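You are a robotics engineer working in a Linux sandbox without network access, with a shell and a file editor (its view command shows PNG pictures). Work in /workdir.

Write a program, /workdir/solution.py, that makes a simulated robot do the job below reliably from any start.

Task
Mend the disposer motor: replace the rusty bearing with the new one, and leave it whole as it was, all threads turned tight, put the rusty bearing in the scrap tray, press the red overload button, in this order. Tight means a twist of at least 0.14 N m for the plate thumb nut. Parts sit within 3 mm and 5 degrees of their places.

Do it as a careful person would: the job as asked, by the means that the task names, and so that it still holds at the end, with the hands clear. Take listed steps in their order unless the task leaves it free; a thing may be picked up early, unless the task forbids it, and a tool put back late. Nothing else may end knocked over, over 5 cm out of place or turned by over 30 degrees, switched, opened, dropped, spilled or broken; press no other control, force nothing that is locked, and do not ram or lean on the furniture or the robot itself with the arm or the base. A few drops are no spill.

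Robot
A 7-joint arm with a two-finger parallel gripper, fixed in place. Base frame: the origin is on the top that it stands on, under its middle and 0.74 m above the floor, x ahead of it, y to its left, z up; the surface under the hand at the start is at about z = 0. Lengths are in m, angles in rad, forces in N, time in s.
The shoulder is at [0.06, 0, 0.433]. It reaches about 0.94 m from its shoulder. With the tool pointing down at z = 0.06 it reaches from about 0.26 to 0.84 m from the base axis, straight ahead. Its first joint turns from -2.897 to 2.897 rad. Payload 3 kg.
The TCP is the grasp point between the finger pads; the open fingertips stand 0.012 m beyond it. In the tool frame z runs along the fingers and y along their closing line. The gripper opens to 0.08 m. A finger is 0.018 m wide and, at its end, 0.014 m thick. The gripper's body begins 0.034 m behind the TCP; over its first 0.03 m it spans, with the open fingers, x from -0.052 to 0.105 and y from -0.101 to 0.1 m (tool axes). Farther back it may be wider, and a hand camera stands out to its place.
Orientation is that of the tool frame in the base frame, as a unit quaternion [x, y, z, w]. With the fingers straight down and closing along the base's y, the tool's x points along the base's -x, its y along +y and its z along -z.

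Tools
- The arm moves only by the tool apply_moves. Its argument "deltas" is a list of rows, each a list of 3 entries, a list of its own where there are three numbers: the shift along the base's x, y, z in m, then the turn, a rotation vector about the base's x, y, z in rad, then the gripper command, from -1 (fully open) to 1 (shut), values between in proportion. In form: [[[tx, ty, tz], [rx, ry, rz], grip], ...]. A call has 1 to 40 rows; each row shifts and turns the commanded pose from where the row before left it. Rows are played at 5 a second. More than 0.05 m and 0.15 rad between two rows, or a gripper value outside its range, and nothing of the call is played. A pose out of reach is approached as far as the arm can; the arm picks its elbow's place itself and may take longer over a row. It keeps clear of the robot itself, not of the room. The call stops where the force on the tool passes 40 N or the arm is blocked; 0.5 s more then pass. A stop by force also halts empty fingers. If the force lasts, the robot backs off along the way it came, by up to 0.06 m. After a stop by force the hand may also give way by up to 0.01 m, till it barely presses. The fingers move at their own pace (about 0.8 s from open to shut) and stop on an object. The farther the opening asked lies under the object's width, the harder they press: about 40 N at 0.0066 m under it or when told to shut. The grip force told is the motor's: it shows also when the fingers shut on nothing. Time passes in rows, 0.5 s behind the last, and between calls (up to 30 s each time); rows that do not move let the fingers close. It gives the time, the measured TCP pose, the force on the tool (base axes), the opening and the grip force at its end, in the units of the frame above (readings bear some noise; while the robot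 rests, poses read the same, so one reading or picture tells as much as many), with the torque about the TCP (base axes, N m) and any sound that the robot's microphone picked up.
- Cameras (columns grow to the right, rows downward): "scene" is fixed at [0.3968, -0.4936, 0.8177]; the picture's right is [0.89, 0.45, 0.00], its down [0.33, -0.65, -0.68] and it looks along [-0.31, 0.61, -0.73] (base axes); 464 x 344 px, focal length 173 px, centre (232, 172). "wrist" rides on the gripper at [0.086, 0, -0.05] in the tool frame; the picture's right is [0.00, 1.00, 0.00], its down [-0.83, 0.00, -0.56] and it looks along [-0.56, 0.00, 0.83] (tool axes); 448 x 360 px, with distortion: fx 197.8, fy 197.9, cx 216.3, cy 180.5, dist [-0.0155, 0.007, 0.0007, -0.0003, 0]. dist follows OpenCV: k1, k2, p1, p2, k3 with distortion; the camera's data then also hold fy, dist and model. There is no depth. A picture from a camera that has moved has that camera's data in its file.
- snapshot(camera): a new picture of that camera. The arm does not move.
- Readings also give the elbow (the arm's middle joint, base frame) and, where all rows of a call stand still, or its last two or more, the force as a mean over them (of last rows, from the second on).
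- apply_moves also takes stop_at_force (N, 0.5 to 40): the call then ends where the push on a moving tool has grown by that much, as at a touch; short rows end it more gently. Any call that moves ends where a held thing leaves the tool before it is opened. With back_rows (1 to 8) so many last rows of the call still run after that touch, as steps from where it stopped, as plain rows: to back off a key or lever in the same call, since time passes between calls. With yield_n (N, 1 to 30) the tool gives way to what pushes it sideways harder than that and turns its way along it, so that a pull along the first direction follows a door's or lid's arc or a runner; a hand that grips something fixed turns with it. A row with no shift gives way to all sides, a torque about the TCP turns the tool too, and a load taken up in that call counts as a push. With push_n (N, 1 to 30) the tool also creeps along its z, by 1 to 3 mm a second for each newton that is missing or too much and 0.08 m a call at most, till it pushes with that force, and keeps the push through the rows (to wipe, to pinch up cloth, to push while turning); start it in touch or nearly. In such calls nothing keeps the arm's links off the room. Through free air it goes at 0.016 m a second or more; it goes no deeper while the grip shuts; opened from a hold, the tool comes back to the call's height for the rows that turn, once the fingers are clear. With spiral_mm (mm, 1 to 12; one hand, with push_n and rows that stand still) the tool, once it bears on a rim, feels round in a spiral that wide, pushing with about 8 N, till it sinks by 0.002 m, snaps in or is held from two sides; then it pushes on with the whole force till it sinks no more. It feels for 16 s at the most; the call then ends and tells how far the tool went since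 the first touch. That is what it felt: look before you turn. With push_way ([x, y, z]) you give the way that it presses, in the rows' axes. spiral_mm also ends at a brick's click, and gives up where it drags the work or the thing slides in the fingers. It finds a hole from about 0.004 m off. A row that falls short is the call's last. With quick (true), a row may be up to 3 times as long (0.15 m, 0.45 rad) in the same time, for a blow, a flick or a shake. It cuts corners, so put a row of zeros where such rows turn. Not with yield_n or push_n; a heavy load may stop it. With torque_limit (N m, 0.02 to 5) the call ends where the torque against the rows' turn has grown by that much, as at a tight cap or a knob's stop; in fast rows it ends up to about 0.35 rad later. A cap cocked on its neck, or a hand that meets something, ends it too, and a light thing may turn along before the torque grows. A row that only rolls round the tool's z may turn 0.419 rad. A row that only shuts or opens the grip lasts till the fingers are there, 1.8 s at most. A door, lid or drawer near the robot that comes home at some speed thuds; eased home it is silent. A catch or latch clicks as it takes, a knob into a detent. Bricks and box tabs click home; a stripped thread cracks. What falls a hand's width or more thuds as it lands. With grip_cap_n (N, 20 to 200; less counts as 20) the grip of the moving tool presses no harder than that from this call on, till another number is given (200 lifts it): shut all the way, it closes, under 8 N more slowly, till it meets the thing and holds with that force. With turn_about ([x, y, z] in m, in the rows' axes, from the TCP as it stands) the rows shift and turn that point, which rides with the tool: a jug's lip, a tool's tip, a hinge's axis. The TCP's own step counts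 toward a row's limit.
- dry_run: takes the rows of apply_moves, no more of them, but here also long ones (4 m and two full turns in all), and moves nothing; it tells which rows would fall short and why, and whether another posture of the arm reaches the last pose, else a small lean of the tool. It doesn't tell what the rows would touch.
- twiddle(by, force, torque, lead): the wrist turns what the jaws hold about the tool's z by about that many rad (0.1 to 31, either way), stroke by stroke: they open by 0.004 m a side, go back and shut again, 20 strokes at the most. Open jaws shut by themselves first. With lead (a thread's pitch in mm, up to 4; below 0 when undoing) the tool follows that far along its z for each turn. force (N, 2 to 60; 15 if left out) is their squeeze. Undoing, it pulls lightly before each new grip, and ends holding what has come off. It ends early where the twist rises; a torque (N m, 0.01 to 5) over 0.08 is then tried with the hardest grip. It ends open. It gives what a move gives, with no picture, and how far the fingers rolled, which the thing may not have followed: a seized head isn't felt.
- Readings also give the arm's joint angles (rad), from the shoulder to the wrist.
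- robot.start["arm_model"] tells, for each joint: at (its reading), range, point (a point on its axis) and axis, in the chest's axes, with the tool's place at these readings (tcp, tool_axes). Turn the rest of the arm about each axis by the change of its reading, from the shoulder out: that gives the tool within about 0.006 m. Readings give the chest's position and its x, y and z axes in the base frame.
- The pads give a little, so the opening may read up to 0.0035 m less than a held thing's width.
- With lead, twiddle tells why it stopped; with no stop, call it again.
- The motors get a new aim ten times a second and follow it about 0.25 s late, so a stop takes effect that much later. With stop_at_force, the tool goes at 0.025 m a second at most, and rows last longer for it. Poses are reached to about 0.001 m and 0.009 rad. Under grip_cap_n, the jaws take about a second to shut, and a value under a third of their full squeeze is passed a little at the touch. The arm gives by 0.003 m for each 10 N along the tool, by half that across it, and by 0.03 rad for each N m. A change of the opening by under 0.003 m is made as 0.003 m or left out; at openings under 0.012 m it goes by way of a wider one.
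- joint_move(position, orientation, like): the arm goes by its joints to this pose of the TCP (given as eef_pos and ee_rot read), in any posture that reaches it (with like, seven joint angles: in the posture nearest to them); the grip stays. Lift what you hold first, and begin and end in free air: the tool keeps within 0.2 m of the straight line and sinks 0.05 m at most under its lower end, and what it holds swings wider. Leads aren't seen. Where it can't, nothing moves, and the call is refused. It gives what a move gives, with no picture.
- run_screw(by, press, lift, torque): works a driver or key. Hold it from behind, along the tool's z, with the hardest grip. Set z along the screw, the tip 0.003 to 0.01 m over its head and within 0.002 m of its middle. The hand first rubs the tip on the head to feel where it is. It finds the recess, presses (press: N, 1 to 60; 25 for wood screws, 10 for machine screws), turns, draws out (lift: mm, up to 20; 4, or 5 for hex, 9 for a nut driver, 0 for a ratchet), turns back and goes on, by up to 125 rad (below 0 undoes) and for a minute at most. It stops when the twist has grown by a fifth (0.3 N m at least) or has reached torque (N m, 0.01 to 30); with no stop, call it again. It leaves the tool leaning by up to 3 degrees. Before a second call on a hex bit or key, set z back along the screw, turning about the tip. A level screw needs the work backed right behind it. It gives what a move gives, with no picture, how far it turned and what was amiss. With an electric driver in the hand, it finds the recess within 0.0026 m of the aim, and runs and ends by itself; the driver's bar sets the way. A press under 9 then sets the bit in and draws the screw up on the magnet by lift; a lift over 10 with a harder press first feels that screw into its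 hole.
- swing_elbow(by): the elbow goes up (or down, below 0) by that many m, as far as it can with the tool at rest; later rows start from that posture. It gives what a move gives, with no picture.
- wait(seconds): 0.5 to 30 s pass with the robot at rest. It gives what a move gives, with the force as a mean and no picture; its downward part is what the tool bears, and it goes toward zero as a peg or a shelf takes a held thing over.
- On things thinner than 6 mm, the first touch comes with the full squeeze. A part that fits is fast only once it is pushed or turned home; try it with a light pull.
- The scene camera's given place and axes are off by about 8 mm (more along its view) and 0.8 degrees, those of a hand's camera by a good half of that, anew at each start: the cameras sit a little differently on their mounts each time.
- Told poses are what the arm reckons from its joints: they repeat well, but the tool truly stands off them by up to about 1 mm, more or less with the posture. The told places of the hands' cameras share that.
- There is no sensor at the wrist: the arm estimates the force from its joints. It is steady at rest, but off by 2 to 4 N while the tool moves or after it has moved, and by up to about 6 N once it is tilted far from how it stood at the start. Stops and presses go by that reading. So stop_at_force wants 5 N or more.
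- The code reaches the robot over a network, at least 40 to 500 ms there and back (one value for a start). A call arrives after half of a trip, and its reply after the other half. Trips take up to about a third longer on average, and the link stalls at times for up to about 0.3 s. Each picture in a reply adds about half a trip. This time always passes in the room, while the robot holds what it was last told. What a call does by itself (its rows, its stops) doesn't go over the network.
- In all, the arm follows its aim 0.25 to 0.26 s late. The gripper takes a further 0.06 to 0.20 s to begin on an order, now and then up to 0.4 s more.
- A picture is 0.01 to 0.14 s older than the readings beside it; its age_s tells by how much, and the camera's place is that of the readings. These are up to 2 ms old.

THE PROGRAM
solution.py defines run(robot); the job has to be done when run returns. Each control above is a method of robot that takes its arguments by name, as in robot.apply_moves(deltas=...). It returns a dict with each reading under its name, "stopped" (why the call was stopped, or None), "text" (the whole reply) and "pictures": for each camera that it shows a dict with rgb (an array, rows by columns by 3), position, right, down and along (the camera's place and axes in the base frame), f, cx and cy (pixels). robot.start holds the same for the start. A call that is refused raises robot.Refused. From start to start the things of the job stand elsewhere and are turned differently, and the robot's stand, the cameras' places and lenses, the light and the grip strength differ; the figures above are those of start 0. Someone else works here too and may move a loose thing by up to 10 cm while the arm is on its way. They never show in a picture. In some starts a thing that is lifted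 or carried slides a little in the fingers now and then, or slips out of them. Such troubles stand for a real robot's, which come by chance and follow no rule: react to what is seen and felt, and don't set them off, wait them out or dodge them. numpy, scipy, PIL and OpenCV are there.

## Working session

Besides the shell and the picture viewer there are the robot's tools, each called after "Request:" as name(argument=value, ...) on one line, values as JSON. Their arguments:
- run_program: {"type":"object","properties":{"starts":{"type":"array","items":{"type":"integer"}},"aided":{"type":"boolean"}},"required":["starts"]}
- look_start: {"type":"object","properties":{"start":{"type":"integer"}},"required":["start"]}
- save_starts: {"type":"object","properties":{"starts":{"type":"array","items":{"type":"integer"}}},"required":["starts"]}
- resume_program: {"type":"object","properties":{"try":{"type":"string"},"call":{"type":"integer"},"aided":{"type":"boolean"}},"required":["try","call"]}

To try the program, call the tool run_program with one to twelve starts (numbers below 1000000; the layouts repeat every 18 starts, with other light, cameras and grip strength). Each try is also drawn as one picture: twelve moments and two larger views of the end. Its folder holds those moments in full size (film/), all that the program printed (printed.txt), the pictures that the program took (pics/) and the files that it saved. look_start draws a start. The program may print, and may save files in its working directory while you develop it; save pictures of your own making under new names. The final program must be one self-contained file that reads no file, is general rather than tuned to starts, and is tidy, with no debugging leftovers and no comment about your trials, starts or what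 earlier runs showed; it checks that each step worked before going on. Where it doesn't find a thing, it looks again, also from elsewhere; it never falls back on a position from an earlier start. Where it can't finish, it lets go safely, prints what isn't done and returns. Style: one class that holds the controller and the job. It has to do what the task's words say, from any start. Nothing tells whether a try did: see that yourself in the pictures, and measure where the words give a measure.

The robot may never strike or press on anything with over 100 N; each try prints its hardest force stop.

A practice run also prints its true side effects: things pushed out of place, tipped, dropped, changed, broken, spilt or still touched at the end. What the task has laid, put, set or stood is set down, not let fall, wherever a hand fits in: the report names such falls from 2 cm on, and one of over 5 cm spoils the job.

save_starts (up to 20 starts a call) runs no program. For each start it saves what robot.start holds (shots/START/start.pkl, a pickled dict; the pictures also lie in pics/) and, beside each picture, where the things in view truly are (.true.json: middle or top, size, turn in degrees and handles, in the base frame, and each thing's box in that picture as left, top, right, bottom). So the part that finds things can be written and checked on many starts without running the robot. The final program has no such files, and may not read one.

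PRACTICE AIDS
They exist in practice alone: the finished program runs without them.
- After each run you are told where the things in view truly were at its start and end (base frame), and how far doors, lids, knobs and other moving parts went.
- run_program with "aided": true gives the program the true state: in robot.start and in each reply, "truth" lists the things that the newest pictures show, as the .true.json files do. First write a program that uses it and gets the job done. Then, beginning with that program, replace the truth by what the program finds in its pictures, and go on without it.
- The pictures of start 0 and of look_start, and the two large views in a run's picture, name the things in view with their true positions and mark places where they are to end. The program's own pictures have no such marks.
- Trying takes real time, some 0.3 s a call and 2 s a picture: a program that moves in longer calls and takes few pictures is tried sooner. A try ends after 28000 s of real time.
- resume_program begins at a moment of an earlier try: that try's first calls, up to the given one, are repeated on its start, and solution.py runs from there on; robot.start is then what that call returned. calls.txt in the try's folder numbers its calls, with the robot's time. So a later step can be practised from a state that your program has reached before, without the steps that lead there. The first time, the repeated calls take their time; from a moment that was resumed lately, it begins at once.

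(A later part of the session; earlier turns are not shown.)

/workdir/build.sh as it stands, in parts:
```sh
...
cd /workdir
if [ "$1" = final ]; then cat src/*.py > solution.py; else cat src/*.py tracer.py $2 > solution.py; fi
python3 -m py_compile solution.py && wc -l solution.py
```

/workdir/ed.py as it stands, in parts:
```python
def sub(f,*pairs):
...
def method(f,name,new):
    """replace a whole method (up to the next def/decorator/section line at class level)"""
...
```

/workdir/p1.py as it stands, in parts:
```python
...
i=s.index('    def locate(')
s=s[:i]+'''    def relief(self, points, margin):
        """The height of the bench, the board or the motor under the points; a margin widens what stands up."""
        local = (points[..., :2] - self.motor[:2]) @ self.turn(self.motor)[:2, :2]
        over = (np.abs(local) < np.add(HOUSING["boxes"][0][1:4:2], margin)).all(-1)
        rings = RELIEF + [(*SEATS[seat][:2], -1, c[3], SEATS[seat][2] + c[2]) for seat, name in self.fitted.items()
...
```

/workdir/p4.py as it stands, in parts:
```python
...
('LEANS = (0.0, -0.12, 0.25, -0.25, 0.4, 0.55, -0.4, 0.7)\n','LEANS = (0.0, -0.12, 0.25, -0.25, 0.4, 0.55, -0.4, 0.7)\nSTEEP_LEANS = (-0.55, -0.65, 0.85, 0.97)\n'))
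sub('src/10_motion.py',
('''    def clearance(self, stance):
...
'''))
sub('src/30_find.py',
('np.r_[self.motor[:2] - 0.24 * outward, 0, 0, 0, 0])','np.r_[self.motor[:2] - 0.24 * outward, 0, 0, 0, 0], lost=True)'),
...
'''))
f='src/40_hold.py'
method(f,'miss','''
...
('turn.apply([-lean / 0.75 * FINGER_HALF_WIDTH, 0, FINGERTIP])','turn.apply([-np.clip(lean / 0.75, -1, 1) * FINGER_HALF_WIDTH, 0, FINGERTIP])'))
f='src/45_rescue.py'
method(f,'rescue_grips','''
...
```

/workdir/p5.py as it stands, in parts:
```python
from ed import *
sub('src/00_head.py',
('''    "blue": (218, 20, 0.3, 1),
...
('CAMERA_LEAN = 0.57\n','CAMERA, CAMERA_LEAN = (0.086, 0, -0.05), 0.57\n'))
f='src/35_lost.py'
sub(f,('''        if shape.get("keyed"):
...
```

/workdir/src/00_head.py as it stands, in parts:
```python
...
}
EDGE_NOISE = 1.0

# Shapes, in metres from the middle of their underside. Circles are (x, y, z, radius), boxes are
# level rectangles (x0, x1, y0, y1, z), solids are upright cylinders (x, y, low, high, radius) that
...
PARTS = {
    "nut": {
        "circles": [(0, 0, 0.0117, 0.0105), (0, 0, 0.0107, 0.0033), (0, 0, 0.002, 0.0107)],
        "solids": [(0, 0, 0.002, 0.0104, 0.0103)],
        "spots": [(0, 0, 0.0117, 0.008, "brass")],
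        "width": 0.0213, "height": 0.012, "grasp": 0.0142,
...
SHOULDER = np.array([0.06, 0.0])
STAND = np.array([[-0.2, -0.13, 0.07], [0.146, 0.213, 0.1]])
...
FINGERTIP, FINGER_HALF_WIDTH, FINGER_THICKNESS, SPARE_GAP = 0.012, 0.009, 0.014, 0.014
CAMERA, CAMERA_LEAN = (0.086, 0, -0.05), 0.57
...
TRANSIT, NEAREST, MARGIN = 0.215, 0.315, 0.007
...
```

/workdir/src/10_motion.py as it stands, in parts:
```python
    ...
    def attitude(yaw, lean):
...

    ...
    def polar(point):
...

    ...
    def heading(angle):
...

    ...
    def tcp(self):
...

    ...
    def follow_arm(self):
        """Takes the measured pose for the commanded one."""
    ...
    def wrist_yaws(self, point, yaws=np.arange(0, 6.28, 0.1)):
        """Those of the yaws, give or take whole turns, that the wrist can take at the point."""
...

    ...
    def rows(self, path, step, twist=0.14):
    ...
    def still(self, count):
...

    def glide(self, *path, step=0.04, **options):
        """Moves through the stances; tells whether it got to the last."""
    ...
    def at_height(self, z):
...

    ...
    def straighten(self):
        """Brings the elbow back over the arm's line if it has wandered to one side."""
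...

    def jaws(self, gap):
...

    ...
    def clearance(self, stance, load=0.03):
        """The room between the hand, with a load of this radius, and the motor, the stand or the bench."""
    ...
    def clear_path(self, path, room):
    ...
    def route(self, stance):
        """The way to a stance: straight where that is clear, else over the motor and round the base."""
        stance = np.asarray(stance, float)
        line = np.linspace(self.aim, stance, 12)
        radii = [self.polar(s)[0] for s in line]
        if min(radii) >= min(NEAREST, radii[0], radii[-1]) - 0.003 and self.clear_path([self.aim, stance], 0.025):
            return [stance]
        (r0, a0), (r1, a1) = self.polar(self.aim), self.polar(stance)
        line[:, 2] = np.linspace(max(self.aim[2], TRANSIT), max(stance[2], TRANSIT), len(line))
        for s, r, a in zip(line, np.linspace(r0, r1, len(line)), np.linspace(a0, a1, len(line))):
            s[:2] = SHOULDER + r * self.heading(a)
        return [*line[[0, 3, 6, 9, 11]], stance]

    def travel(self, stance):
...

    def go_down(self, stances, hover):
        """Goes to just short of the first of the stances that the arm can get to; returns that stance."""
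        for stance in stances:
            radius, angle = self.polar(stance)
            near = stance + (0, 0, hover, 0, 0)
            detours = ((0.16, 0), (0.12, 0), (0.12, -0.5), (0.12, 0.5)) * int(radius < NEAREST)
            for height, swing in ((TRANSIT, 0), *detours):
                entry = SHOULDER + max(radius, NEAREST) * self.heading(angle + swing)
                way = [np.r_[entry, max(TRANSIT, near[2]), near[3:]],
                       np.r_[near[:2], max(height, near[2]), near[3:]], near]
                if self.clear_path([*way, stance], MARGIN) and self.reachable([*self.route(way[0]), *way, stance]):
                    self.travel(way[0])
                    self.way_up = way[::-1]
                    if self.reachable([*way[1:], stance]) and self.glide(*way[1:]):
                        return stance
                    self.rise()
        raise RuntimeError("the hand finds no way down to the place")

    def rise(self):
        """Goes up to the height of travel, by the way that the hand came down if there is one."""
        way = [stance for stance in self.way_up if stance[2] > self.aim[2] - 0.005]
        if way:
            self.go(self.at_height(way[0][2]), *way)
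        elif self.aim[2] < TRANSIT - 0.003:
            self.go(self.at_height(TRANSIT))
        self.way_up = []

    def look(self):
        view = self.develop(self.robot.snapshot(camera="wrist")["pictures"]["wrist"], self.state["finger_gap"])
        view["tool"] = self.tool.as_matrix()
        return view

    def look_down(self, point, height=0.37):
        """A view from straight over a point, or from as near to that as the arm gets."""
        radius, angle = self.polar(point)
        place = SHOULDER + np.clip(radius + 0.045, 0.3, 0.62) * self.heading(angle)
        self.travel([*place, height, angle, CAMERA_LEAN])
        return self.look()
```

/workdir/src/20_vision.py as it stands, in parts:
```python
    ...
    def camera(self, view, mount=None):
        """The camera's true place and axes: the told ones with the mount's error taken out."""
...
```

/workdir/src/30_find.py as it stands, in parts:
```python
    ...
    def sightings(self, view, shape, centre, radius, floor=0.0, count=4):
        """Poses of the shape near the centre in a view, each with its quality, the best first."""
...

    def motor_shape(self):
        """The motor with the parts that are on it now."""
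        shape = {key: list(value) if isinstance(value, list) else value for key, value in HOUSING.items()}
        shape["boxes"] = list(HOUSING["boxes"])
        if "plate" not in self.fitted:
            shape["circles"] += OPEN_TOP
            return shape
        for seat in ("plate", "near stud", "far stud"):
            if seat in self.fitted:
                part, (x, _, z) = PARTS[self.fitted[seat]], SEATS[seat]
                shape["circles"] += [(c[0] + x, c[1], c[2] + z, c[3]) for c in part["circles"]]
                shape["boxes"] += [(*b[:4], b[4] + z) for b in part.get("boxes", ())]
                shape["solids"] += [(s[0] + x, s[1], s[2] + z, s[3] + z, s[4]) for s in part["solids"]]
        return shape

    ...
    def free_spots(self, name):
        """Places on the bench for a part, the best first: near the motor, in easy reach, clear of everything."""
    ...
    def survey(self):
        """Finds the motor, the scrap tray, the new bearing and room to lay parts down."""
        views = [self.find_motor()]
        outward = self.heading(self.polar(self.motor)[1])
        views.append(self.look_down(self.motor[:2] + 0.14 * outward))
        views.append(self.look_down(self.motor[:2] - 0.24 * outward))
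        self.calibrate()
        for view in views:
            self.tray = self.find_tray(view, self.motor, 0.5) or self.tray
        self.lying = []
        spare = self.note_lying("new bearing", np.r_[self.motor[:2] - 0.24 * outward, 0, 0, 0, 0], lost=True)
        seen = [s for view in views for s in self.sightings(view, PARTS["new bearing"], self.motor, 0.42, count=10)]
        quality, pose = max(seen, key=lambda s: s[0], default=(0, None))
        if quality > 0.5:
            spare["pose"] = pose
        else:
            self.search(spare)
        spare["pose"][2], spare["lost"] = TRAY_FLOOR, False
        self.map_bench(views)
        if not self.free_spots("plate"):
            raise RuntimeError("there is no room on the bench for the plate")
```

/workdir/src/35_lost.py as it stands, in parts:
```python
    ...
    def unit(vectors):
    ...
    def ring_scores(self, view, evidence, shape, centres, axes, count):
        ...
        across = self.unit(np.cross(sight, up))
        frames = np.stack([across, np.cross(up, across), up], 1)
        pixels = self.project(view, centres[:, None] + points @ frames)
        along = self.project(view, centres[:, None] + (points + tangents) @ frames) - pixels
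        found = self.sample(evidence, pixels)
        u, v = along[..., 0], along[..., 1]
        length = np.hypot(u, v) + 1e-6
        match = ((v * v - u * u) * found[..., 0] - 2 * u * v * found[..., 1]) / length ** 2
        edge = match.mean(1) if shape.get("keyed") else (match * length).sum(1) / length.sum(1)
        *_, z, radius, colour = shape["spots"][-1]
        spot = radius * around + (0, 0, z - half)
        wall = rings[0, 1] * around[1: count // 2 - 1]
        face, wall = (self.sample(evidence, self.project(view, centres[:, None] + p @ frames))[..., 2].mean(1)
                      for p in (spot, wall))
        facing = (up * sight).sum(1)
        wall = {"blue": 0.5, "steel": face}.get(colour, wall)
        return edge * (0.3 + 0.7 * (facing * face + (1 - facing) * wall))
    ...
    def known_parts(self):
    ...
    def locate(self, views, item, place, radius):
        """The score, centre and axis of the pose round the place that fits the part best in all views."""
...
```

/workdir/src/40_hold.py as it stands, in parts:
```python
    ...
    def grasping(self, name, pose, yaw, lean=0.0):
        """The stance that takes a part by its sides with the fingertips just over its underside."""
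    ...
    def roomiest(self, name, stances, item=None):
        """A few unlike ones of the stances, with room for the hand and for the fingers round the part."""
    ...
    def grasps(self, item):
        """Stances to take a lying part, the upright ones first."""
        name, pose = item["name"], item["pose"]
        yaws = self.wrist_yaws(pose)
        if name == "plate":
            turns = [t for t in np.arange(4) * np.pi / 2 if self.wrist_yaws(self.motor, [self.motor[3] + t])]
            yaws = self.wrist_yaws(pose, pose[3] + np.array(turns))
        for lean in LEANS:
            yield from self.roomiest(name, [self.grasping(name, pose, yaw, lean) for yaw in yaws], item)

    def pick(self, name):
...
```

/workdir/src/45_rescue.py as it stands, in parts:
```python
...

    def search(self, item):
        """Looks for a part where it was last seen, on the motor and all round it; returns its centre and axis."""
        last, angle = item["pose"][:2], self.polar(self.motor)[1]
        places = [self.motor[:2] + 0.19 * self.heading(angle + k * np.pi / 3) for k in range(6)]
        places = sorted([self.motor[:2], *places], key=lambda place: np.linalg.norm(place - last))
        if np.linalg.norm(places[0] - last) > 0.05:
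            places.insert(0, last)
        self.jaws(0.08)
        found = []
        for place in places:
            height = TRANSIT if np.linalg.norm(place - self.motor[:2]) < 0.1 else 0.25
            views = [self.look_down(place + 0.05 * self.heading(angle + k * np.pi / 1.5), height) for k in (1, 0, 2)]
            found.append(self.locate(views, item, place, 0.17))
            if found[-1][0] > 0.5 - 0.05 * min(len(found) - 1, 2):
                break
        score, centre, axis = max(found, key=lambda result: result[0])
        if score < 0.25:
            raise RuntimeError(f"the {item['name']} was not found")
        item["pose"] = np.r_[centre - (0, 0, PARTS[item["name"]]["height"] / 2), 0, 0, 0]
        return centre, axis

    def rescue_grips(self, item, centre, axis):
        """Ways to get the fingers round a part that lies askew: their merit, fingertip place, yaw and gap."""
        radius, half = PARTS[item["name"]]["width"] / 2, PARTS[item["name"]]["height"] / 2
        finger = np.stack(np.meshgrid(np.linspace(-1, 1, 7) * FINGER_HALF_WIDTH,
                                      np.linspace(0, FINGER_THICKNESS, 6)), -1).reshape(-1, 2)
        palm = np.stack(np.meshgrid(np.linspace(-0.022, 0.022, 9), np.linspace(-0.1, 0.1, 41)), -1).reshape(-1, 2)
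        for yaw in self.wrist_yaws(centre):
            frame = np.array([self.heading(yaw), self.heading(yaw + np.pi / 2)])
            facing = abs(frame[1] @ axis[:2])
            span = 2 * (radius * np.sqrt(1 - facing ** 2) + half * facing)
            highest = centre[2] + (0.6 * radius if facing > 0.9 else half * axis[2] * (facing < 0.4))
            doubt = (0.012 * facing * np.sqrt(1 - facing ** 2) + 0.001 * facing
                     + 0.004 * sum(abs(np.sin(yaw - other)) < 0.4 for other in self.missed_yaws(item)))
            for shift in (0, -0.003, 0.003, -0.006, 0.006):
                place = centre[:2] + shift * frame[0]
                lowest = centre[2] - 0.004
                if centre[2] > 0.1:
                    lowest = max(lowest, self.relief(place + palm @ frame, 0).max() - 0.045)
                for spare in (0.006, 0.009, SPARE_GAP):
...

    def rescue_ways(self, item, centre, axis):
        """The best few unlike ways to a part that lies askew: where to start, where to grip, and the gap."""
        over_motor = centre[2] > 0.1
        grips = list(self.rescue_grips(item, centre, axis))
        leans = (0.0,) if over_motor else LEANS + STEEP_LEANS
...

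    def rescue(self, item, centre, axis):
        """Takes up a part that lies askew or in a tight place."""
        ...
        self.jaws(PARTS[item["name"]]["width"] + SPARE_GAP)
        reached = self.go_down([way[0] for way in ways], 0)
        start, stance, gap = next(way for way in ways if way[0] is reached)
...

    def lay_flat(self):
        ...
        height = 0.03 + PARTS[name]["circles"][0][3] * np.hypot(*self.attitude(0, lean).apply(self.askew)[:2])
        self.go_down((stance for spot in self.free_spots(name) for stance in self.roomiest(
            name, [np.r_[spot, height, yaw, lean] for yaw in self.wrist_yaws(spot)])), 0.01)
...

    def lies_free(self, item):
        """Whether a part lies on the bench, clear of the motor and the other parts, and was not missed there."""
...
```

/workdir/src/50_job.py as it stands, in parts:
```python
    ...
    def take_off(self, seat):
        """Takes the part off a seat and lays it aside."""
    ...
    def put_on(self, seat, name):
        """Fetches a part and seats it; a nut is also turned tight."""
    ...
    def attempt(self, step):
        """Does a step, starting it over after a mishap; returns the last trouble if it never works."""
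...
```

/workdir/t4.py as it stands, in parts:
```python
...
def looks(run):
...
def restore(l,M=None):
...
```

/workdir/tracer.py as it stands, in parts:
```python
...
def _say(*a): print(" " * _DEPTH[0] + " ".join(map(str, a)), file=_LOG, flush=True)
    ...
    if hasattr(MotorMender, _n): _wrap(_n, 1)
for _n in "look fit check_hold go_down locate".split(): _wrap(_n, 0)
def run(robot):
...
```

View /tmp/a.png

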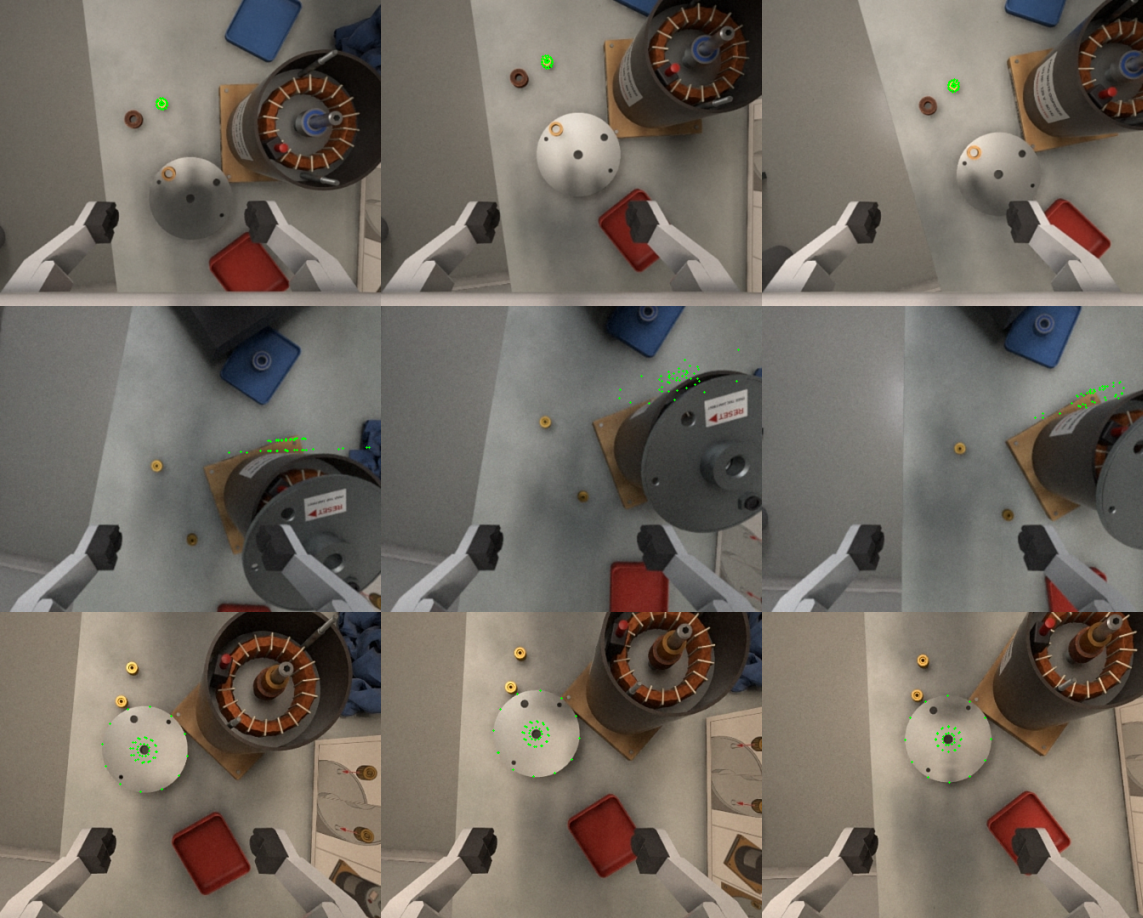

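```bash
cd /workdir; cat > p6.py <<'E'
from ed import *
f='src/10_motion.py'
sub(f,('''            s[:2] = SHOULDER + r * self.heading(a)
''','''            s[:2] = SHOULDER + r * self.heading(a)
            s[2] = max(s[2], TRANSIT - 0.02 - self.attitude(*s[3:]).apply(self.hand)[:, 2].min())
'''),
('def go_down(self, stances, hover):','def go_down(self, stances, hover, **options):'),
('and self.glide(*way[1:]):','and self.glide(*way[1:], **options):'),
('''        self.travel([*place, height, angle, CAMERA_LEAN])
''','''        self.glide(*self.route([*place, height, angle, CAMERA_LEAN]))
'''))
method(f,'rise','''
    def rise(self):
        """Goes up to the height of travel: the way the hand came, else straight up, else away from the base."""
        way = [stance for stance in self.way_up if stance[2] > self.aim[2] - 0.005]
        if way:
            self.glide(self.at_height(way[0][2]), *way)
        self.way_up = []
        if self.aim[2] > TRANSIT - 0.003 or self.glide(self.at_height(TRANSIT)):
            return
        for swing in (0, -0.5, 0.5, -1, 1):
            self.straighten()
            radius, angle = self.polar(self.aim)
            stance = np.r_[SHOULDER + max(radius, NEAREST) * self.heading(angle + swing), TRANSIT, self.aim[3:]]
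            if self.clear_path([self.aim, stance], 0) and self.glide(stance):
                return
        raise RuntimeError("the hand finds no way up")
''')
f='src/30_find.py'
sub(f,('''        seen = [s for view in views for s in self.sightings(view, PARTS["new bearing"], self.motor, 0.42, count=10)]
        quality, pose = max(seen, key=lambda s: s[0], default=(0, None))
''','''        quality, pose = self.agreed_sighting(views, "new bearing", self.motor, 0.42)
'''),
('''    def motor_shape(self):''','''    def agreed_sighting(self, views, name, centre, radius):
        """The summed quality and the pose of the sighting on the bench that the views agree on best."""
        seen = [(quality, pose) for view in views
                for quality, pose in self.sightings(view, PARTS[name], centre, radius, count=10)
                if all(np.linalg.norm((pose[:3] - place)[:2]) > 0.012 for _, place in self.known_parts())]
        votes = [(sum(quality for quality, other in seen if np.linalg.norm((other - pose)[:2]) < 0.007), pose)
                 for _, pose in sorted(seen, key=lambda sighting: -sighting[0])]
        return max(votes, key=lambda vote: vote[0], default=(0, np.zeros(6)))

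    def motor_shape(self):'''))
f='src/40_hold.py'
sub(f,('''            yield from self.roomiest(name, [self.grasping(name, pose, yaw, lean) for yaw in yaws], item)
''','''            stances = [self.grasping(name, pose, yaw, lean) for yaw in yaws]
            yield from self.roomiest(name, [s for s in stances if not self.stand_hides(s, pose[:3])], item)

    def stand_hides(self, stance, point):
        """Whether the robot's stand is in the camera's line to the point, from a little over the stance."""
        eye = stance[:3] + self.attitude(*stance[3:]).apply(CAMERA) + (0, 0, 0.025)
        line = np.linspace(point, eye, 30)
        return ((line > STAND[0] - 0.005) & (line < STAND[1] + (0.005, 0.005, 0))).all(1).any()
'''))
f='src/45_rescue.py'
method(f,'search','''
    def search(self, item):
        """Looks for a part on the motor and all round it, nearest to where it was first; returns centre and axis."""
        name, last, middle = item["name"], item["pose"][:2], self.motor[:2]
        up = np.array([0, 0, PARTS[name]["height"] / 2])
        bearing, angle = np.arctan2(*(last - middle)[::-1]), self.polar(middle)[1]
        places = [middle] + [middle + 0.19 * self.heading(bearing + k * np.pi / 3) for k in range(6)]
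        places += [last] * int(np.linalg.norm(last - middle) > 0.24)
        self.jaws(0.08)
        found = []
        for place in sorted(places, key=lambda place: np.linalg.norm(place - last)):
            height = TRANSIT if place is middle else 0.25
            views = [self.look_down(place + 0.05 * self.heading(angle + k * np.pi / 1.5), height) for k in (1, 0, 2)]
            votes, pose = self.agreed_sighting(views, name, place, 0.25)
            if votes > 0.8 and self.lies_free(dict(item, pose=pose)):
                found.append((votes / 2.4, np.r_[pose[:2], 0] + up, self.unit(up)))
            if not found or found[-1][0] < SURE:
                found.append(self.locate(views, item, place, 0.17))
            if found[-1][0] >= SURE:
                break
        score, centre, axis = max(found, key=lambda result: result[0])
        if score < 0.6 * SURE:
            raise RuntimeError(f"the {name} was not found")
        item["pose"] = np.r_[centre - up, 0, 0, 0]
        return centre, axis
''')
sub(f,('lowest = centre[2] - 0.004','lowest = centre[2] - 0.006'),
('''        over_motor = centre[2] > 0.1
        grips''','''        if item["name"] == "plate" and axis[2] < np.cos(0.3):
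            tilt, azimuth = np.arccos(axis[2]), np.arctan2(axis[1], axis[0])
            grip = centre + (PARTS["plate"]["grasp"] - PARTS["plate"]["height"] / 2 + 0.001) * axis
            return [(np.r_[grip + 0.055 * axis, yaw, lean], np.r_[grip, yaw, lean], PARTS["plate"]["width"] + SPARE_GAP)
                    for turn, lean in ((0, tilt), (np.pi, -tilt)) for yaw in self.wrist_yaws(centre, [azimuth + turn])]
        over_motor = centre[2] > 0.1
        grips'''),
('[way[0] for way in ways], 0)','[way[0] for way in ways], 0, stop_at_force=15)'),
('''        self.go_down((stance for spot in self.free_spots(name)''','''        self.glide(np.r_[self.aim[:4], lean])
        self.go_down((stance for spot in self.free_spots(name)'''))
sub('src/00_head.py',('EDGE_NOISE = 1.0\n','EDGE_NOISE = 1.0\nSURE = 0.5\n'))
sub('src/35_lost.py',('edge = match.mean(1) if shape','edge = 1.15 * match.mean(1) if shape'))
sub('tracer.py',('go_down locate"','go_down locate agreed_sighting"'))
E
python3 p6.py; cat > e7.py <<'E'
def experiment(M):
    """The parts taken off and put on without threading; practice drops at random points of the carries."""
    rng=np.random.default_rng(int(abs(M.state['eef_pos'][0])*1e5)+SEED)
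    play=M.play; armed=[None]; limit=[10**6]
    class Enough(Exception): pass
    def dropping(rows,**o):
        if len(_LOOKS)>limit[0]: raise Enough()
        if M.held and armed[0] is not None and not o and M.askew is None:
            P=M.tcp+np.cumsum([r[0] for r in rows],0); r=np.linalg.norm(P[:,:2]-M.motor[:2],axis=1)
            ok=np.where((P[:,2]>.2)&(np.linalg.norm(P[:,:2]-M.tcp[:2],axis=1)>.004)&(r>armed[0][0])&(r<armed[0][1]))[0]
            if len(ok):
                k=rng.choice(ok); name=M.held; armed[0]=None
                play(rows[:k+1]); M.follow_arm()
                M.robot.apply_moves(deltas=[[[0,0,0],[0,0,0],-1]]*4)
                _say('R drop',name,round(r[k],3))
                return play(M.still(6))
        return play(rows,**o)
    M.play=dropping
    M.attempt(M.survey)
    def do(label,f):
        armed[0]=ZONES[label][rng.integers(len(ZONES[label]))] if label in ZONES else None
        limit[0]=len(_LOOKS)+55
        t=M.attempt(f); _say('R step',label,t)
        if t: print(label,t)
        return t
    for s in ('near stud','far stud','plate','collar','bearing'):
        if do('off '+s,lambda:M.take_off(s)): return
    for s,n in (('bearing','new bearing'),('collar','collar'),('plate','plate')):
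        if do('on '+s,lambda:M.put_on(s,n)): return
    print('all well')
SEED=1
IN,RIM=(.015,.075),(.075,.11)
ZONES={'off far stud':[RIM],'off collar':[IN,IN,RIM],'off bearing':[IN,IN,RIM],'on collar':[IN],'on plate':[(.06,.14)]}
E
./build.sh dev e7.py; cat > ev.sh <<'E'
#!/bin/bash
# ev.sh run : the recovery events
grep -E "R drop|< locate|< agreed|> rescue|!! (take_off|put_on|rescue|search|scrap|press|survey|lay_flat)|> lay_flat|> doubt|Traceback|Error:|passed its limit" /workdir/runs/$1/log.txt | grep -v "slipped out" | grep -v "agreed_sighting (0," | sed -E -e 's/^ *//' -e 's/> rescue.*/RESC/' -e 's/.*passed its limit at ([0-9]+).*/FORCE\1/' -e 's/< agreed_sighting \(([0-9.]{1,4}).*/A\1/' -e 's/< locate \(([0-9.]{4})[0-9]*,\[([-0-9.]+) ([-0-9.]+) ([-0-9.]{5})[0-9]*\],\[[-0-9.]+ [-0-9.]+ ([0-9.]{4})[0-9]*\]\)/L\1,z\4,a\5/' -e 's/RuntimeError//' -e 's/> lay_flat/LAY/' -e 's/R drop/\n  drop/' | tr '\n' ' ' | sed 's/   drop/\n drop/g' | cut -c1-${2:-400}; echo
E
cat > t16.py <<'E'
from t4 import *
L=looks('023_start6'); M,v,_=restore(L[378]); it=[i for i in M.lying if i['name']=='new bearing'][0]
print([s[3:].round(2).tolist() for s in M.grasps(it)])
L=looks('023_start1'); V=[restore(L[n]) for n in (3,5,7)]; M,_,_=restore(L[20]); M.lying=[]; print(M.agreed_sighting([v[1] for v in V],'new bearing',M.motor,.42))
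for run,ns in (('023_start3',(277,279,281)),('023_start4',(281,283,285))):
    L=looks(run); V=[restore(L[n]) for n in ns]; M=V[0][0]; it=[i for i in M.lying if i['lost']][0]; views=[v[1] for v in V]
    sc,c,a=M.locate(views,it,np.mean([M.camera(v)[0][:2] for v in views],0),.17)
    print(round(sc,2),[(w[0].round(2).tolist(),round(M.clearance(w[0]),3),round(M.clearance(w[1],0),3)) for w in M.rescue_ways(it,c,a)])
E
python3 t16.py
```

```text
1658 solution.py
[[4.7, -0.4], [1.7, 0.7]]
(0.8785751461982727, array([0.25201278, 0.08917436, 0.00095104, 0.        , 0.        , 0.        ]))
0.51 [([0.53, 0.06, 0.1, 1.83, -1.31], np.float64(0.007), np.float64(-0.007))]
0.52 [([0.36, 0.38, 0.1, -0.23, 1.16], np.float64(0.069), np.float64(0.048)), ([0.36, 0.38, 0.1, 2.91, -1.16], np.float64(0.03), np.float64(0.008))]
```

```bash
cd /workdir && ls && wc -l src/*.py && cat build.sh && cat src/00_head.py
```

```text
__pycache__
build.sh
cal.pkl
dev.py
e1.py
e2.py
e3.py
e4.py
e5.py
e6.py
e7.py
e8.py
ed.py
ev.sh
geo.py
lg.sh
lib_x.py
mont.py
p1.py
p2.py
p3.py
p4.py
p5.py
p6.py
pics
rec.pkl
runs
shots
show.py
sl.sh
solution.py
src
src_v20
start0
t1.py
t10.py
t11.py
t12.py
t13.py
t14.py
t15.py
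t16.py
t2.py
t3.py
t4.py
t5.py
t6.py
t7.py
t8.py
t9.py
tracer.py
truth18.json
v
x1.py
  123 src/00_head.py
  225 src/10_motion.py
  200 src/20_vision.py
  315 src/30_find.py
  152 src/35_lost.py
  170 src/40_hold.py
  135 src/45_rescue.py
  238 src/50_job.py
 1558 total
#!/bin/bash
# build.sh [dev|final] [extra file]
cd /workdir
if [ "$1" = final ]; then cat src/*.py > solution.py; else cat src/*.py tracer.py $2 > solution.py; fi
python3 -m py_compile solution.py && wc -l solution.py
"""Mends the disposer motor: swaps its bearing, closes it, scraps the old bearing, resets it."""

import cv2
import numpy as np
from scipy.optimize import least_squares
from scipy.spatial.transform import Rotation

# Hue, its spread (degrees), and the least and the most saturation.
COLOURS = {
    "red": (0, 10, 0.45, 1),
    "rust": (18, 12, 0.35, 0.58),
    "bronze": (36, 10, 0.42, 1),
    "brass": (44, 10, 0.42, 1),
    "blue": (218, 20, 0.3, 1),
    "steel": (0, 180, 0, 0.2),
}
EDGE_NOISE = 1.0
SURE = 0.5

# Shapes, in metres from the middle of their underside. Circles are (x, y, z, radius), boxes are
# level rectangles (x0, x1, y0, y1, z), solids are upright cylinders (x, y, low, high, radius) that
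# hide what lies behind them, and spots are coloured rings (x, y, z, radius, colour).
BEARING = {
    "circles": [(0, 0, 0.011, 0.0175), (0, 0, 0.011, 0.015), (0, 0, 0.011, 0.0105),
                (0, 0, 0.011, 0.008), (0, 0, 0, 0.0175)],
    "solids": [(0, 0, 0, 0.0107, 0.0172)],
    "width": 0.035, "height": 0.011, "grasp": 0.0138,
}
PARTS = {
    "nut": {
        "circles": [(0, 0, 0.0117, 0.0105), (0, 0, 0.0107, 0.0033), (0, 0, 0.002, 0.0107)],
        "solids": [(0, 0, 0.002, 0.0104, 0.0103)],
        "spots": [(0, 0, 0.0117, 0.008, "brass")],
        "width": 0.0213, "height": 0.012, "grasp": 0.0142,
    },
    "collar": {
        "circles": [(0, 0, 0.012, 0.013), (0, 0, 0.012, 0.008), (0, 0, 0, 0.013)],
        "solids": [(0, 0, 0, 0.0117, 0.0127)],
        "spots": [(0, 0, 0.012, 0.0105, "bronze")],
        "width": 0.026, "height": 0.012, "grasp": 0.014,
    },
    "rusty bearing": dict(BEARING, spots=[(0, 0, 0.011, 0.0162, "rust")],
                          circles=[(0, 0, 0.011, 0.0175), (0, 0, 0.011, 0.008), (0, 0, 0, 0.0175)]),
    "new bearing": dict(BEARING, spots=[(0, 0, 0.011, 0.0128, "blue")]),
    "plate": {
        "circles": [(0, 0, 0.004, 0.081), (0, 0, 0.019, 0.023), (0, 0, 0.019, 0.0111),
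                    (0, 0, 0.004, 0.023), (0.03, -0.052, 0.004, 0.007), (-0.026, 0.052, 0.0094, 0.0082)],
        "boxes": [(-0.026, 0.014, -0.064, -0.04, 0.0043)],
        "solids": [(0, 0, 0.004, 0.0185, 0.0225)],
        "spots": [(0.0065, -0.0465, 0.0043, 0.001, "red"), (0, 0, 0.004, 0.045, "steel")],
        "width": 0.0448, "height": 0.019, "grasp": 0.0175, "keyed": True,
    },
}
BUTTON = np.array([0.03, -0.052, 0.159])
BUTTON_TRAVEL = 0.004
HOUSING = {
    "circles": [],
    "boxes": [(-0.095, 0.095, -0.09, 0.09, 0.017)],
    "solids": [(0, 0, 0.017, 0.149, 0.0805), (0.03, -0.052, 0.15, 0.1585, 0.005)],
    "spots": [(*BUTTON, 0.002, "red")],
    "keyed": True,
}
OPEN_TOP = [(0, 0, 0.15, 0.081), (0, 0, 0.15, 0.077), (0, 0, 0.166, 0.0065), (*BUTTON, 0.005)]
STUD, POST_TOP = 0.069, 0.166
# The open motor's top as rings (x, y, inner radius, outer radius, height).
RELIEF = [(0, 0, -1, 0.081, 0.112), (0, 0, -1, 0.011, 0.126), (0, 0, -1, 0.007, POST_TOP),
          (0, 0, 0.04, 0.056, 0.1305), (0, 0, 0.077, 0.081, 0.15),
          (-STUD, 0, -1, 0.004, POST_TOP), (STUD, 0, -1, 0.004, POST_TOP),
          (*BUTTON[:2], -1, 0.012, 0.149), (*BUTTON[:2], -1, 0.005, BUTTON[2])]
SEATS = {
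    "bearing": np.array([0, 0, 0.126]),
    "collar": np.array([0, 0, 0.137]),
    "plate": np.array([0, 0, 0.15]),
    "near stud": np.array([-STUD, 0, 0.154]),
    "far stud": np.array([STUD, 0, 0.154]),
}
MOTOR_RADIUS, MOTOR_HEIGHT, BOARD_TOP = 0.081, 0.17, 0.017
TRAY_FLOOR, SCRAP_RIM = 0.004, 0.022
THREAD_PITCH, THREAD_RUN = 0.001, 0.006
TIGHT_TORQUE = 0.18

# The robot: its shoulder axis, its stand's plate, and boxes round the hand in the tool frame.
SHOULDER = np.array([0.06, 0.0])
STAND = np.array([[-0.2, -0.13, 0.07], [0.146, 0.213, 0.1]])
HAND = [((-0.022, -0.101, -0.07), (0.022, 0.101, -0.034)),
        ((-0.031, -0.101, -0.105), (0.031, 0.101, -0.07)),
        ((-0.052, -0.03, -0.09), (-0.03, 0.03, -0.045)),
        ((0.078, -0.013, -0.072), (0.0975, 0.013, -0.051)),
        ((0.1, -0.013, -0.072), (0.105, 0.013, -0.062)),
        ((-0.045, -0.045, -0.26), (0.045, 0.045, -0.105))]
FINGERTIP, FINGER_HALF_WIDTH, FINGER_THICKNESS, SPARE_GAP = 0.012, 0.009, 0.014, 0.014
CAMERA, CAMERA_LEAN = (0.086, 0, -0.05), 0.57
LEANS = (0.0, -0.12, 0.25, -0.25, 0.4, 0.55, -0.4, 0.7)
STEEP_LEANS = (-0.55, -0.65, 0.85, 0.97)
WRIST_TURN = (-1.5, 3.25)
STROKE = (-2.9, 1.2)
TRANSIT, NEAREST, MARGIN = 0.215, 0.315, 0.007


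class MotorMender:
    """The arm's controller, its eyes and the job."""

    def __init__(self, robot):
        self.robot = robot
        self.state = robot.start
        self.gap = robot.start["finger_gap"]
        self.mount = np.zeros(6)
        self.calibrated = False
        self.motor = None
        self.fitted = {"bearing": "rusty bearing", "collar": "collar", "plate": "plate",
                       "near stud": "nut", "far stud": "nut"}
        self.lying = []
        self.held = None
        self.hold = None
        self.askew = None
        self.way_up = []
        self.tray = None
        self.bench = None
        self.hand = np.vstack([
            np.stack(np.meshgrid(*[np.linspace(a, b, int((b - a) / 0.02) + 2) for a, b in zip(*box)]),
                     -1).reshape(-1, 3) for box in HAND])
        self.follow_arm()
```

```bash
cd /workdir && cat src/10_motion.py
```

```text
    # ------------------------------------------------------------------ the arm
    # A stance is [x, y, z, yaw, lean]: at yaw 0 the camera is on the base's side of the fingers,
    # and a lean above 0 raises the camera's side.

    @staticmethod
    def attitude(yaw, lean):
        return Rotation.from_euler("ZY", [yaw, lean + np.pi])

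    @staticmethod
    def polar(point):
        x, y = np.asarray(point)[:2] - SHOULDER
        return np.hypot(x, y), np.arctan2(y, x)

    @staticmethod
    def heading(angle):
        return np.array([np.cos(angle), np.sin(angle)])

    @property
    def tcp(self):
        return np.array(self.state["eef_pos"], float)

    @property
    def tool(self):
        return Rotation.from_quat(self.state["ee_rot"])

    def follow_arm(self):
        """Takes the measured pose for the commanded one."""
        axes = self.tool.as_matrix()
        yaw = np.arctan2(-axes[0, 1], axes[1, 1])
        by_joint = self.polar(self.tcp)[1] - self.state["joint angles"][6]
        yaw += 2 * np.pi * np.round((by_joint - yaw) / (2 * np.pi))
        self.aim = np.r_[self.tcp, yaw, np.arctan2(axes[2, 0], -axes[2, 2])]
        self.aim_turn = self.tool

    def wrist_yaws(self, point, yaws=np.arange(0, 6.28, 0.1)):
        """Those of the yaws, give or take whole turns, that the wrist can take at the point."""
        base = self.polar(point)[1] + WRIST_TURN[0]
        turned = base + (np.asarray(yaws, float) - base) % (2 * np.pi)
        return [yaw for yaw in turned if yaw - base < WRIST_TURN[1] - WRIST_TURN[0]]

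    def grip(self):
        return float(np.clip(1 - self.gap / 0.04, -1, 1))

    def rows(self, path, step, twist=0.14):
        rows, stance, turn = [], self.aim, self.aim_turn
        for goal in path:
            change = np.asarray(goal) - stance
            count = int(max(np.linalg.norm(change[:3]) / step, np.linalg.norm(change[3:]) / twist)) + 1
            for k in range(1, count + 1):
                following = self.attitude(*(stance + change * k / count)[3:])
                rows.append([(change[:3] / count).tolist(), (following * turn.inv()).as_rotvec().tolist(), self.grip()])
                turn = following
            stance = np.asarray(goal)
        return rows

    def reachable(self, path):
        rows = self.rows(path, 0.04)
        if len(rows) > 40:
            rows = self.rows(path, 0.12, 0.6)
        return len(rows) <= 40 and "fall short" not in self.robot.dry_run(deltas=rows)["text"]

    def play(self, rows, **options):
        """Plays rows; tells whether they all ran. Raises when the held part is lost."""
        whole = True
        for first in range(0, len(rows), 40):
            self.state = self.robot.apply_moves(deltas=rows[first:first + 40], **options)
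            if self.state["stopped"] or "out of reach" in self.state["text"]:
                whole = False
                break
        if not whole:
            self.follow_arm()
        if self.held and ("left the tool" in self.state["text"] or self.state["finger_gap"] < 0.007):
            name, self.held = self.held, None
            self.note_lying(name, np.r_[self.tcp, 0, 0, 0], lost=True)
            raise RuntimeError(f"the {name} slipped out of the fingers")
        return whole

    def still(self, count):
        return [[[0, 0, 0], [0, 0, 0], self.grip()]] * count

    def glide(self, *path, step=0.04, **options):
        """Moves through the stances; tells whether it got to the last."""
        if self.held:
            step = min(step, 0.025)
        if not self.play(self.rows(path, step, 0.1 if self.held else 0.14) + self.still(1), **options):
            return False
        self.aim = np.array(path[-1], float)
        self.aim_turn = self.attitude(*self.aim[3:])
        return True

    def go(self, *path, step=0.04):
        if not self.glide(*path, step=step):
            raise RuntimeError(f"the arm was stopped on its way: {self.state['stopped'] or 'out of reach'}")

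    def at_height(self, z):
        return np.r_[self.aim[:2], z, self.aim[3:]]

    def settle(self, tolerance=0.0004):
        """Nudges the tool until its measured pose agrees with the commanded one."""
        for _ in range(3):
            shift = self.aim[:3] - self.tcp
            turn = (self.aim_turn * self.tool.inv()).as_rotvec()
            if np.linalg.norm(shift[:2]) < tolerance and abs(shift[2]) < 0.001 and np.linalg.norm(turn) < 0.008:
                return
            self.play([[(0.8 * shift).tolist(), (0.8 * turn).tolist(), self.grip()]] + self.still(1))

    def touch(self, z, force=7, step=0.003):
        """Goes to the height unless something is in the way; tells whether it touched."""
        stance = self.at_height(z)
        touched = not self.glide(stance, step=step, stop_at_force=force)
        if touched:
            self.aim[3:] = stance[3:]
        return touched

    def roll(self, joint):
        """Rolls the hand about its own axis until the last joint reads this much; returns the turn."""
        change = self.state["joint angles"][6] - joint
        count = int(abs(change) / 0.35) + 1
        turn = self.aim_turn.apply([0, 0, -change / count])
        if not self.play([[[0, 0, 0], turn.tolist(), self.grip()]] * count + self.still(1)):
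            raise RuntimeError("the wrist was stopped in a turn")
        self.aim[3] += change
        self.aim_turn = Rotation.from_rotvec(count * turn) * self.aim_turn
        return abs(change)

    def straighten(self):
        """Brings the elbow back over the arm's line if it has wandered to one side."""
        if abs(self.state["joint angles"][2]) > 0.5:
            self.state = self.robot.swing_elbow(by=0.2)
            self.follow_arm()

    def jaws(self, gap):
        if gap > 0:
            self.held = None
        self.gap = min(gap, 0.08)
        self.play(self.still(3 if gap else 4))

    def gripping(self, name):
        return -0.0035 < self.state["finger_gap"] - PARTS[name]["width"] < 0.002

    def clearance(self, stance, load=0.03):
        """The room between the hand, with a load of this radius, and the motor, the stand or the bench."""
        points = self.attitude(*stance[3:]).apply(self.hand) + stance[:3]
        inward = self.heading(self.polar(stance)[1])
        wrist = self.attitude(*stance[3:]).apply([0, 0, -0.207]) + stance[:3] - np.r_[0.088 * inward, 0]
        points = np.vstack([points, wrist, stance[:3] - (0, 0, FINGERTIP)])
        girth = np.zeros(len(points))
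        girth[-2] = 0.06
        wide = np.linalg.norm(points[:, :2] - self.motor[:2], axis=1) - MOTOR_RADIUS
        wide[-1] -= MOTOR_RADIUS if self.held == "plate" else load
        high = points[:, 2] - MOTOR_HEIGHT
        to_motor = np.hypot(np.maximum(wide, 0), np.maximum(high, 0)) - girth
        to_stand = np.linalg.norm(np.maximum(np.maximum(STAND[0] - points, points - STAND[1]), 0), axis=1) - girth
        return min(to_motor.min(), to_stand.min() + 0.9 * MARGIN, points[:-1, 2].min() - 0.003)

    def clear_path(self, path, room):
        for start, end in zip(path, path[1:]):
            count = int(max(np.linalg.norm((end - start)[:3]) / 0.015, np.abs(end - start)[3:].max() / 0.15)) + 2
            if any(self.clearance(s) < room for s in np.linspace(start, end, count)):
                return False
        return True

    def route(self, stance):
        """The way to a stance: straight where that is clear, else over the motor and round the base."""
        stance = np.asarray(stance, float)
        line = np.linspace(self.aim, stance, 12)
        radii = [self.polar(s)[0] for s in line]
        if min(radii) >= min(NEAREST, radii[0], radii[-1]) - 0.003 and self.clear_path([self.aim, stance], 0.025):
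            return [stance]
        (r0, a0), (r1, a1) = self.polar(self.aim), self.polar(stance)
        line[:, 2] = np.linspace(max(self.aim[2], TRANSIT), max(stance[2], TRANSIT), len(line))
        for s, r, a in zip(line, np.linspace(r0, r1, len(line)), np.linspace(a0, a1, len(line))):
            s[:2] = SHOULDER + r * self.heading(a)
            s[2] = max(s[2], TRANSIT - 0.02 - self.attitude(*s[3:]).apply(self.hand)[:, 2].min())
        return [*line[[0, 3, 6, 9, 11]], stance]

    def travel(self, stance):
        self.go(*self.route(stance))

    def go_down(self, stances, hover, **options):
        """Goes to just short of the first of the stances that the arm can get to; returns that stance."""
        for stance in stances:
            radius, angle = self.polar(stance)
            near = stance + (0, 0, hover, 0, 0)
            detours = ((0.16, 0), (0.12, 0), (0.12, -0.5), (0.12, 0.5)) * int(radius < NEAREST)
            for height, swing in ((TRANSIT, 0), *detours):
                entry = SHOULDER + max(radius, NEAREST) * self.heading(angle + swing)
                way = [np.r_[entry, max(TRANSIT, near[2]), near[3:]],
                       np.r_[near[:2], max(height, near[2]), near[3:]], near]
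                if self.clear_path([*way, stance], MARGIN) and self.reachable([*self.route(way[0]), *way, stance]):
                    self.travel(way[0])
                    self.way_up = way[::-1]
                    if self.reachable([*way[1:], stance]) and self.glide(*way[1:], **options):
                        return stance
                    self.rise()
        raise RuntimeError("the hand finds no way down to the place")

    def rise(self):
        """Goes up to the height of travel: the way the hand came, else straight up, else away from the base."""
        way = [stance for stance in self.way_up if stance[2] > self.aim[2] - 0.005]
        if way:
            self.glide(self.at_height(way[0][2]), *way)
        self.way_up = []
        if self.aim[2] > TRANSIT - 0.003 or self.glide(self.at_height(TRANSIT)):
            return
        for swing in (0, -0.5, 0.5, -1, 1):
            self.straighten()
            radius, angle = self.polar(self.aim)
            stance = np.r_[SHOULDER + max(radius, NEAREST) * self.heading(angle + swing), TRANSIT, self.aim[3:]]
            if self.clear_path([self.aim, stance], 0) and self.glide(stance):
                return
        raise RuntimeError("the hand finds no way up")

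    def look(self):
        view = self.develop(self.robot.snapshot(camera="wrist")["pictures"]["wrist"], self.state["finger_gap"])
        view["tool"] = self.tool.as_matrix()
        return view

    def look_down(self, point, height=0.37):
        """A view from straight over a point, or from as near to that as the arm gets."""
        radius, angle = self.polar(point)
        place = SHOULDER + np.clip(radius + 0.045, 0.3, 0.62) * self.heading(angle)
        self.glide(*self.route([*place, height, angle, CAMERA_LEAN]))
        return self.look()
```

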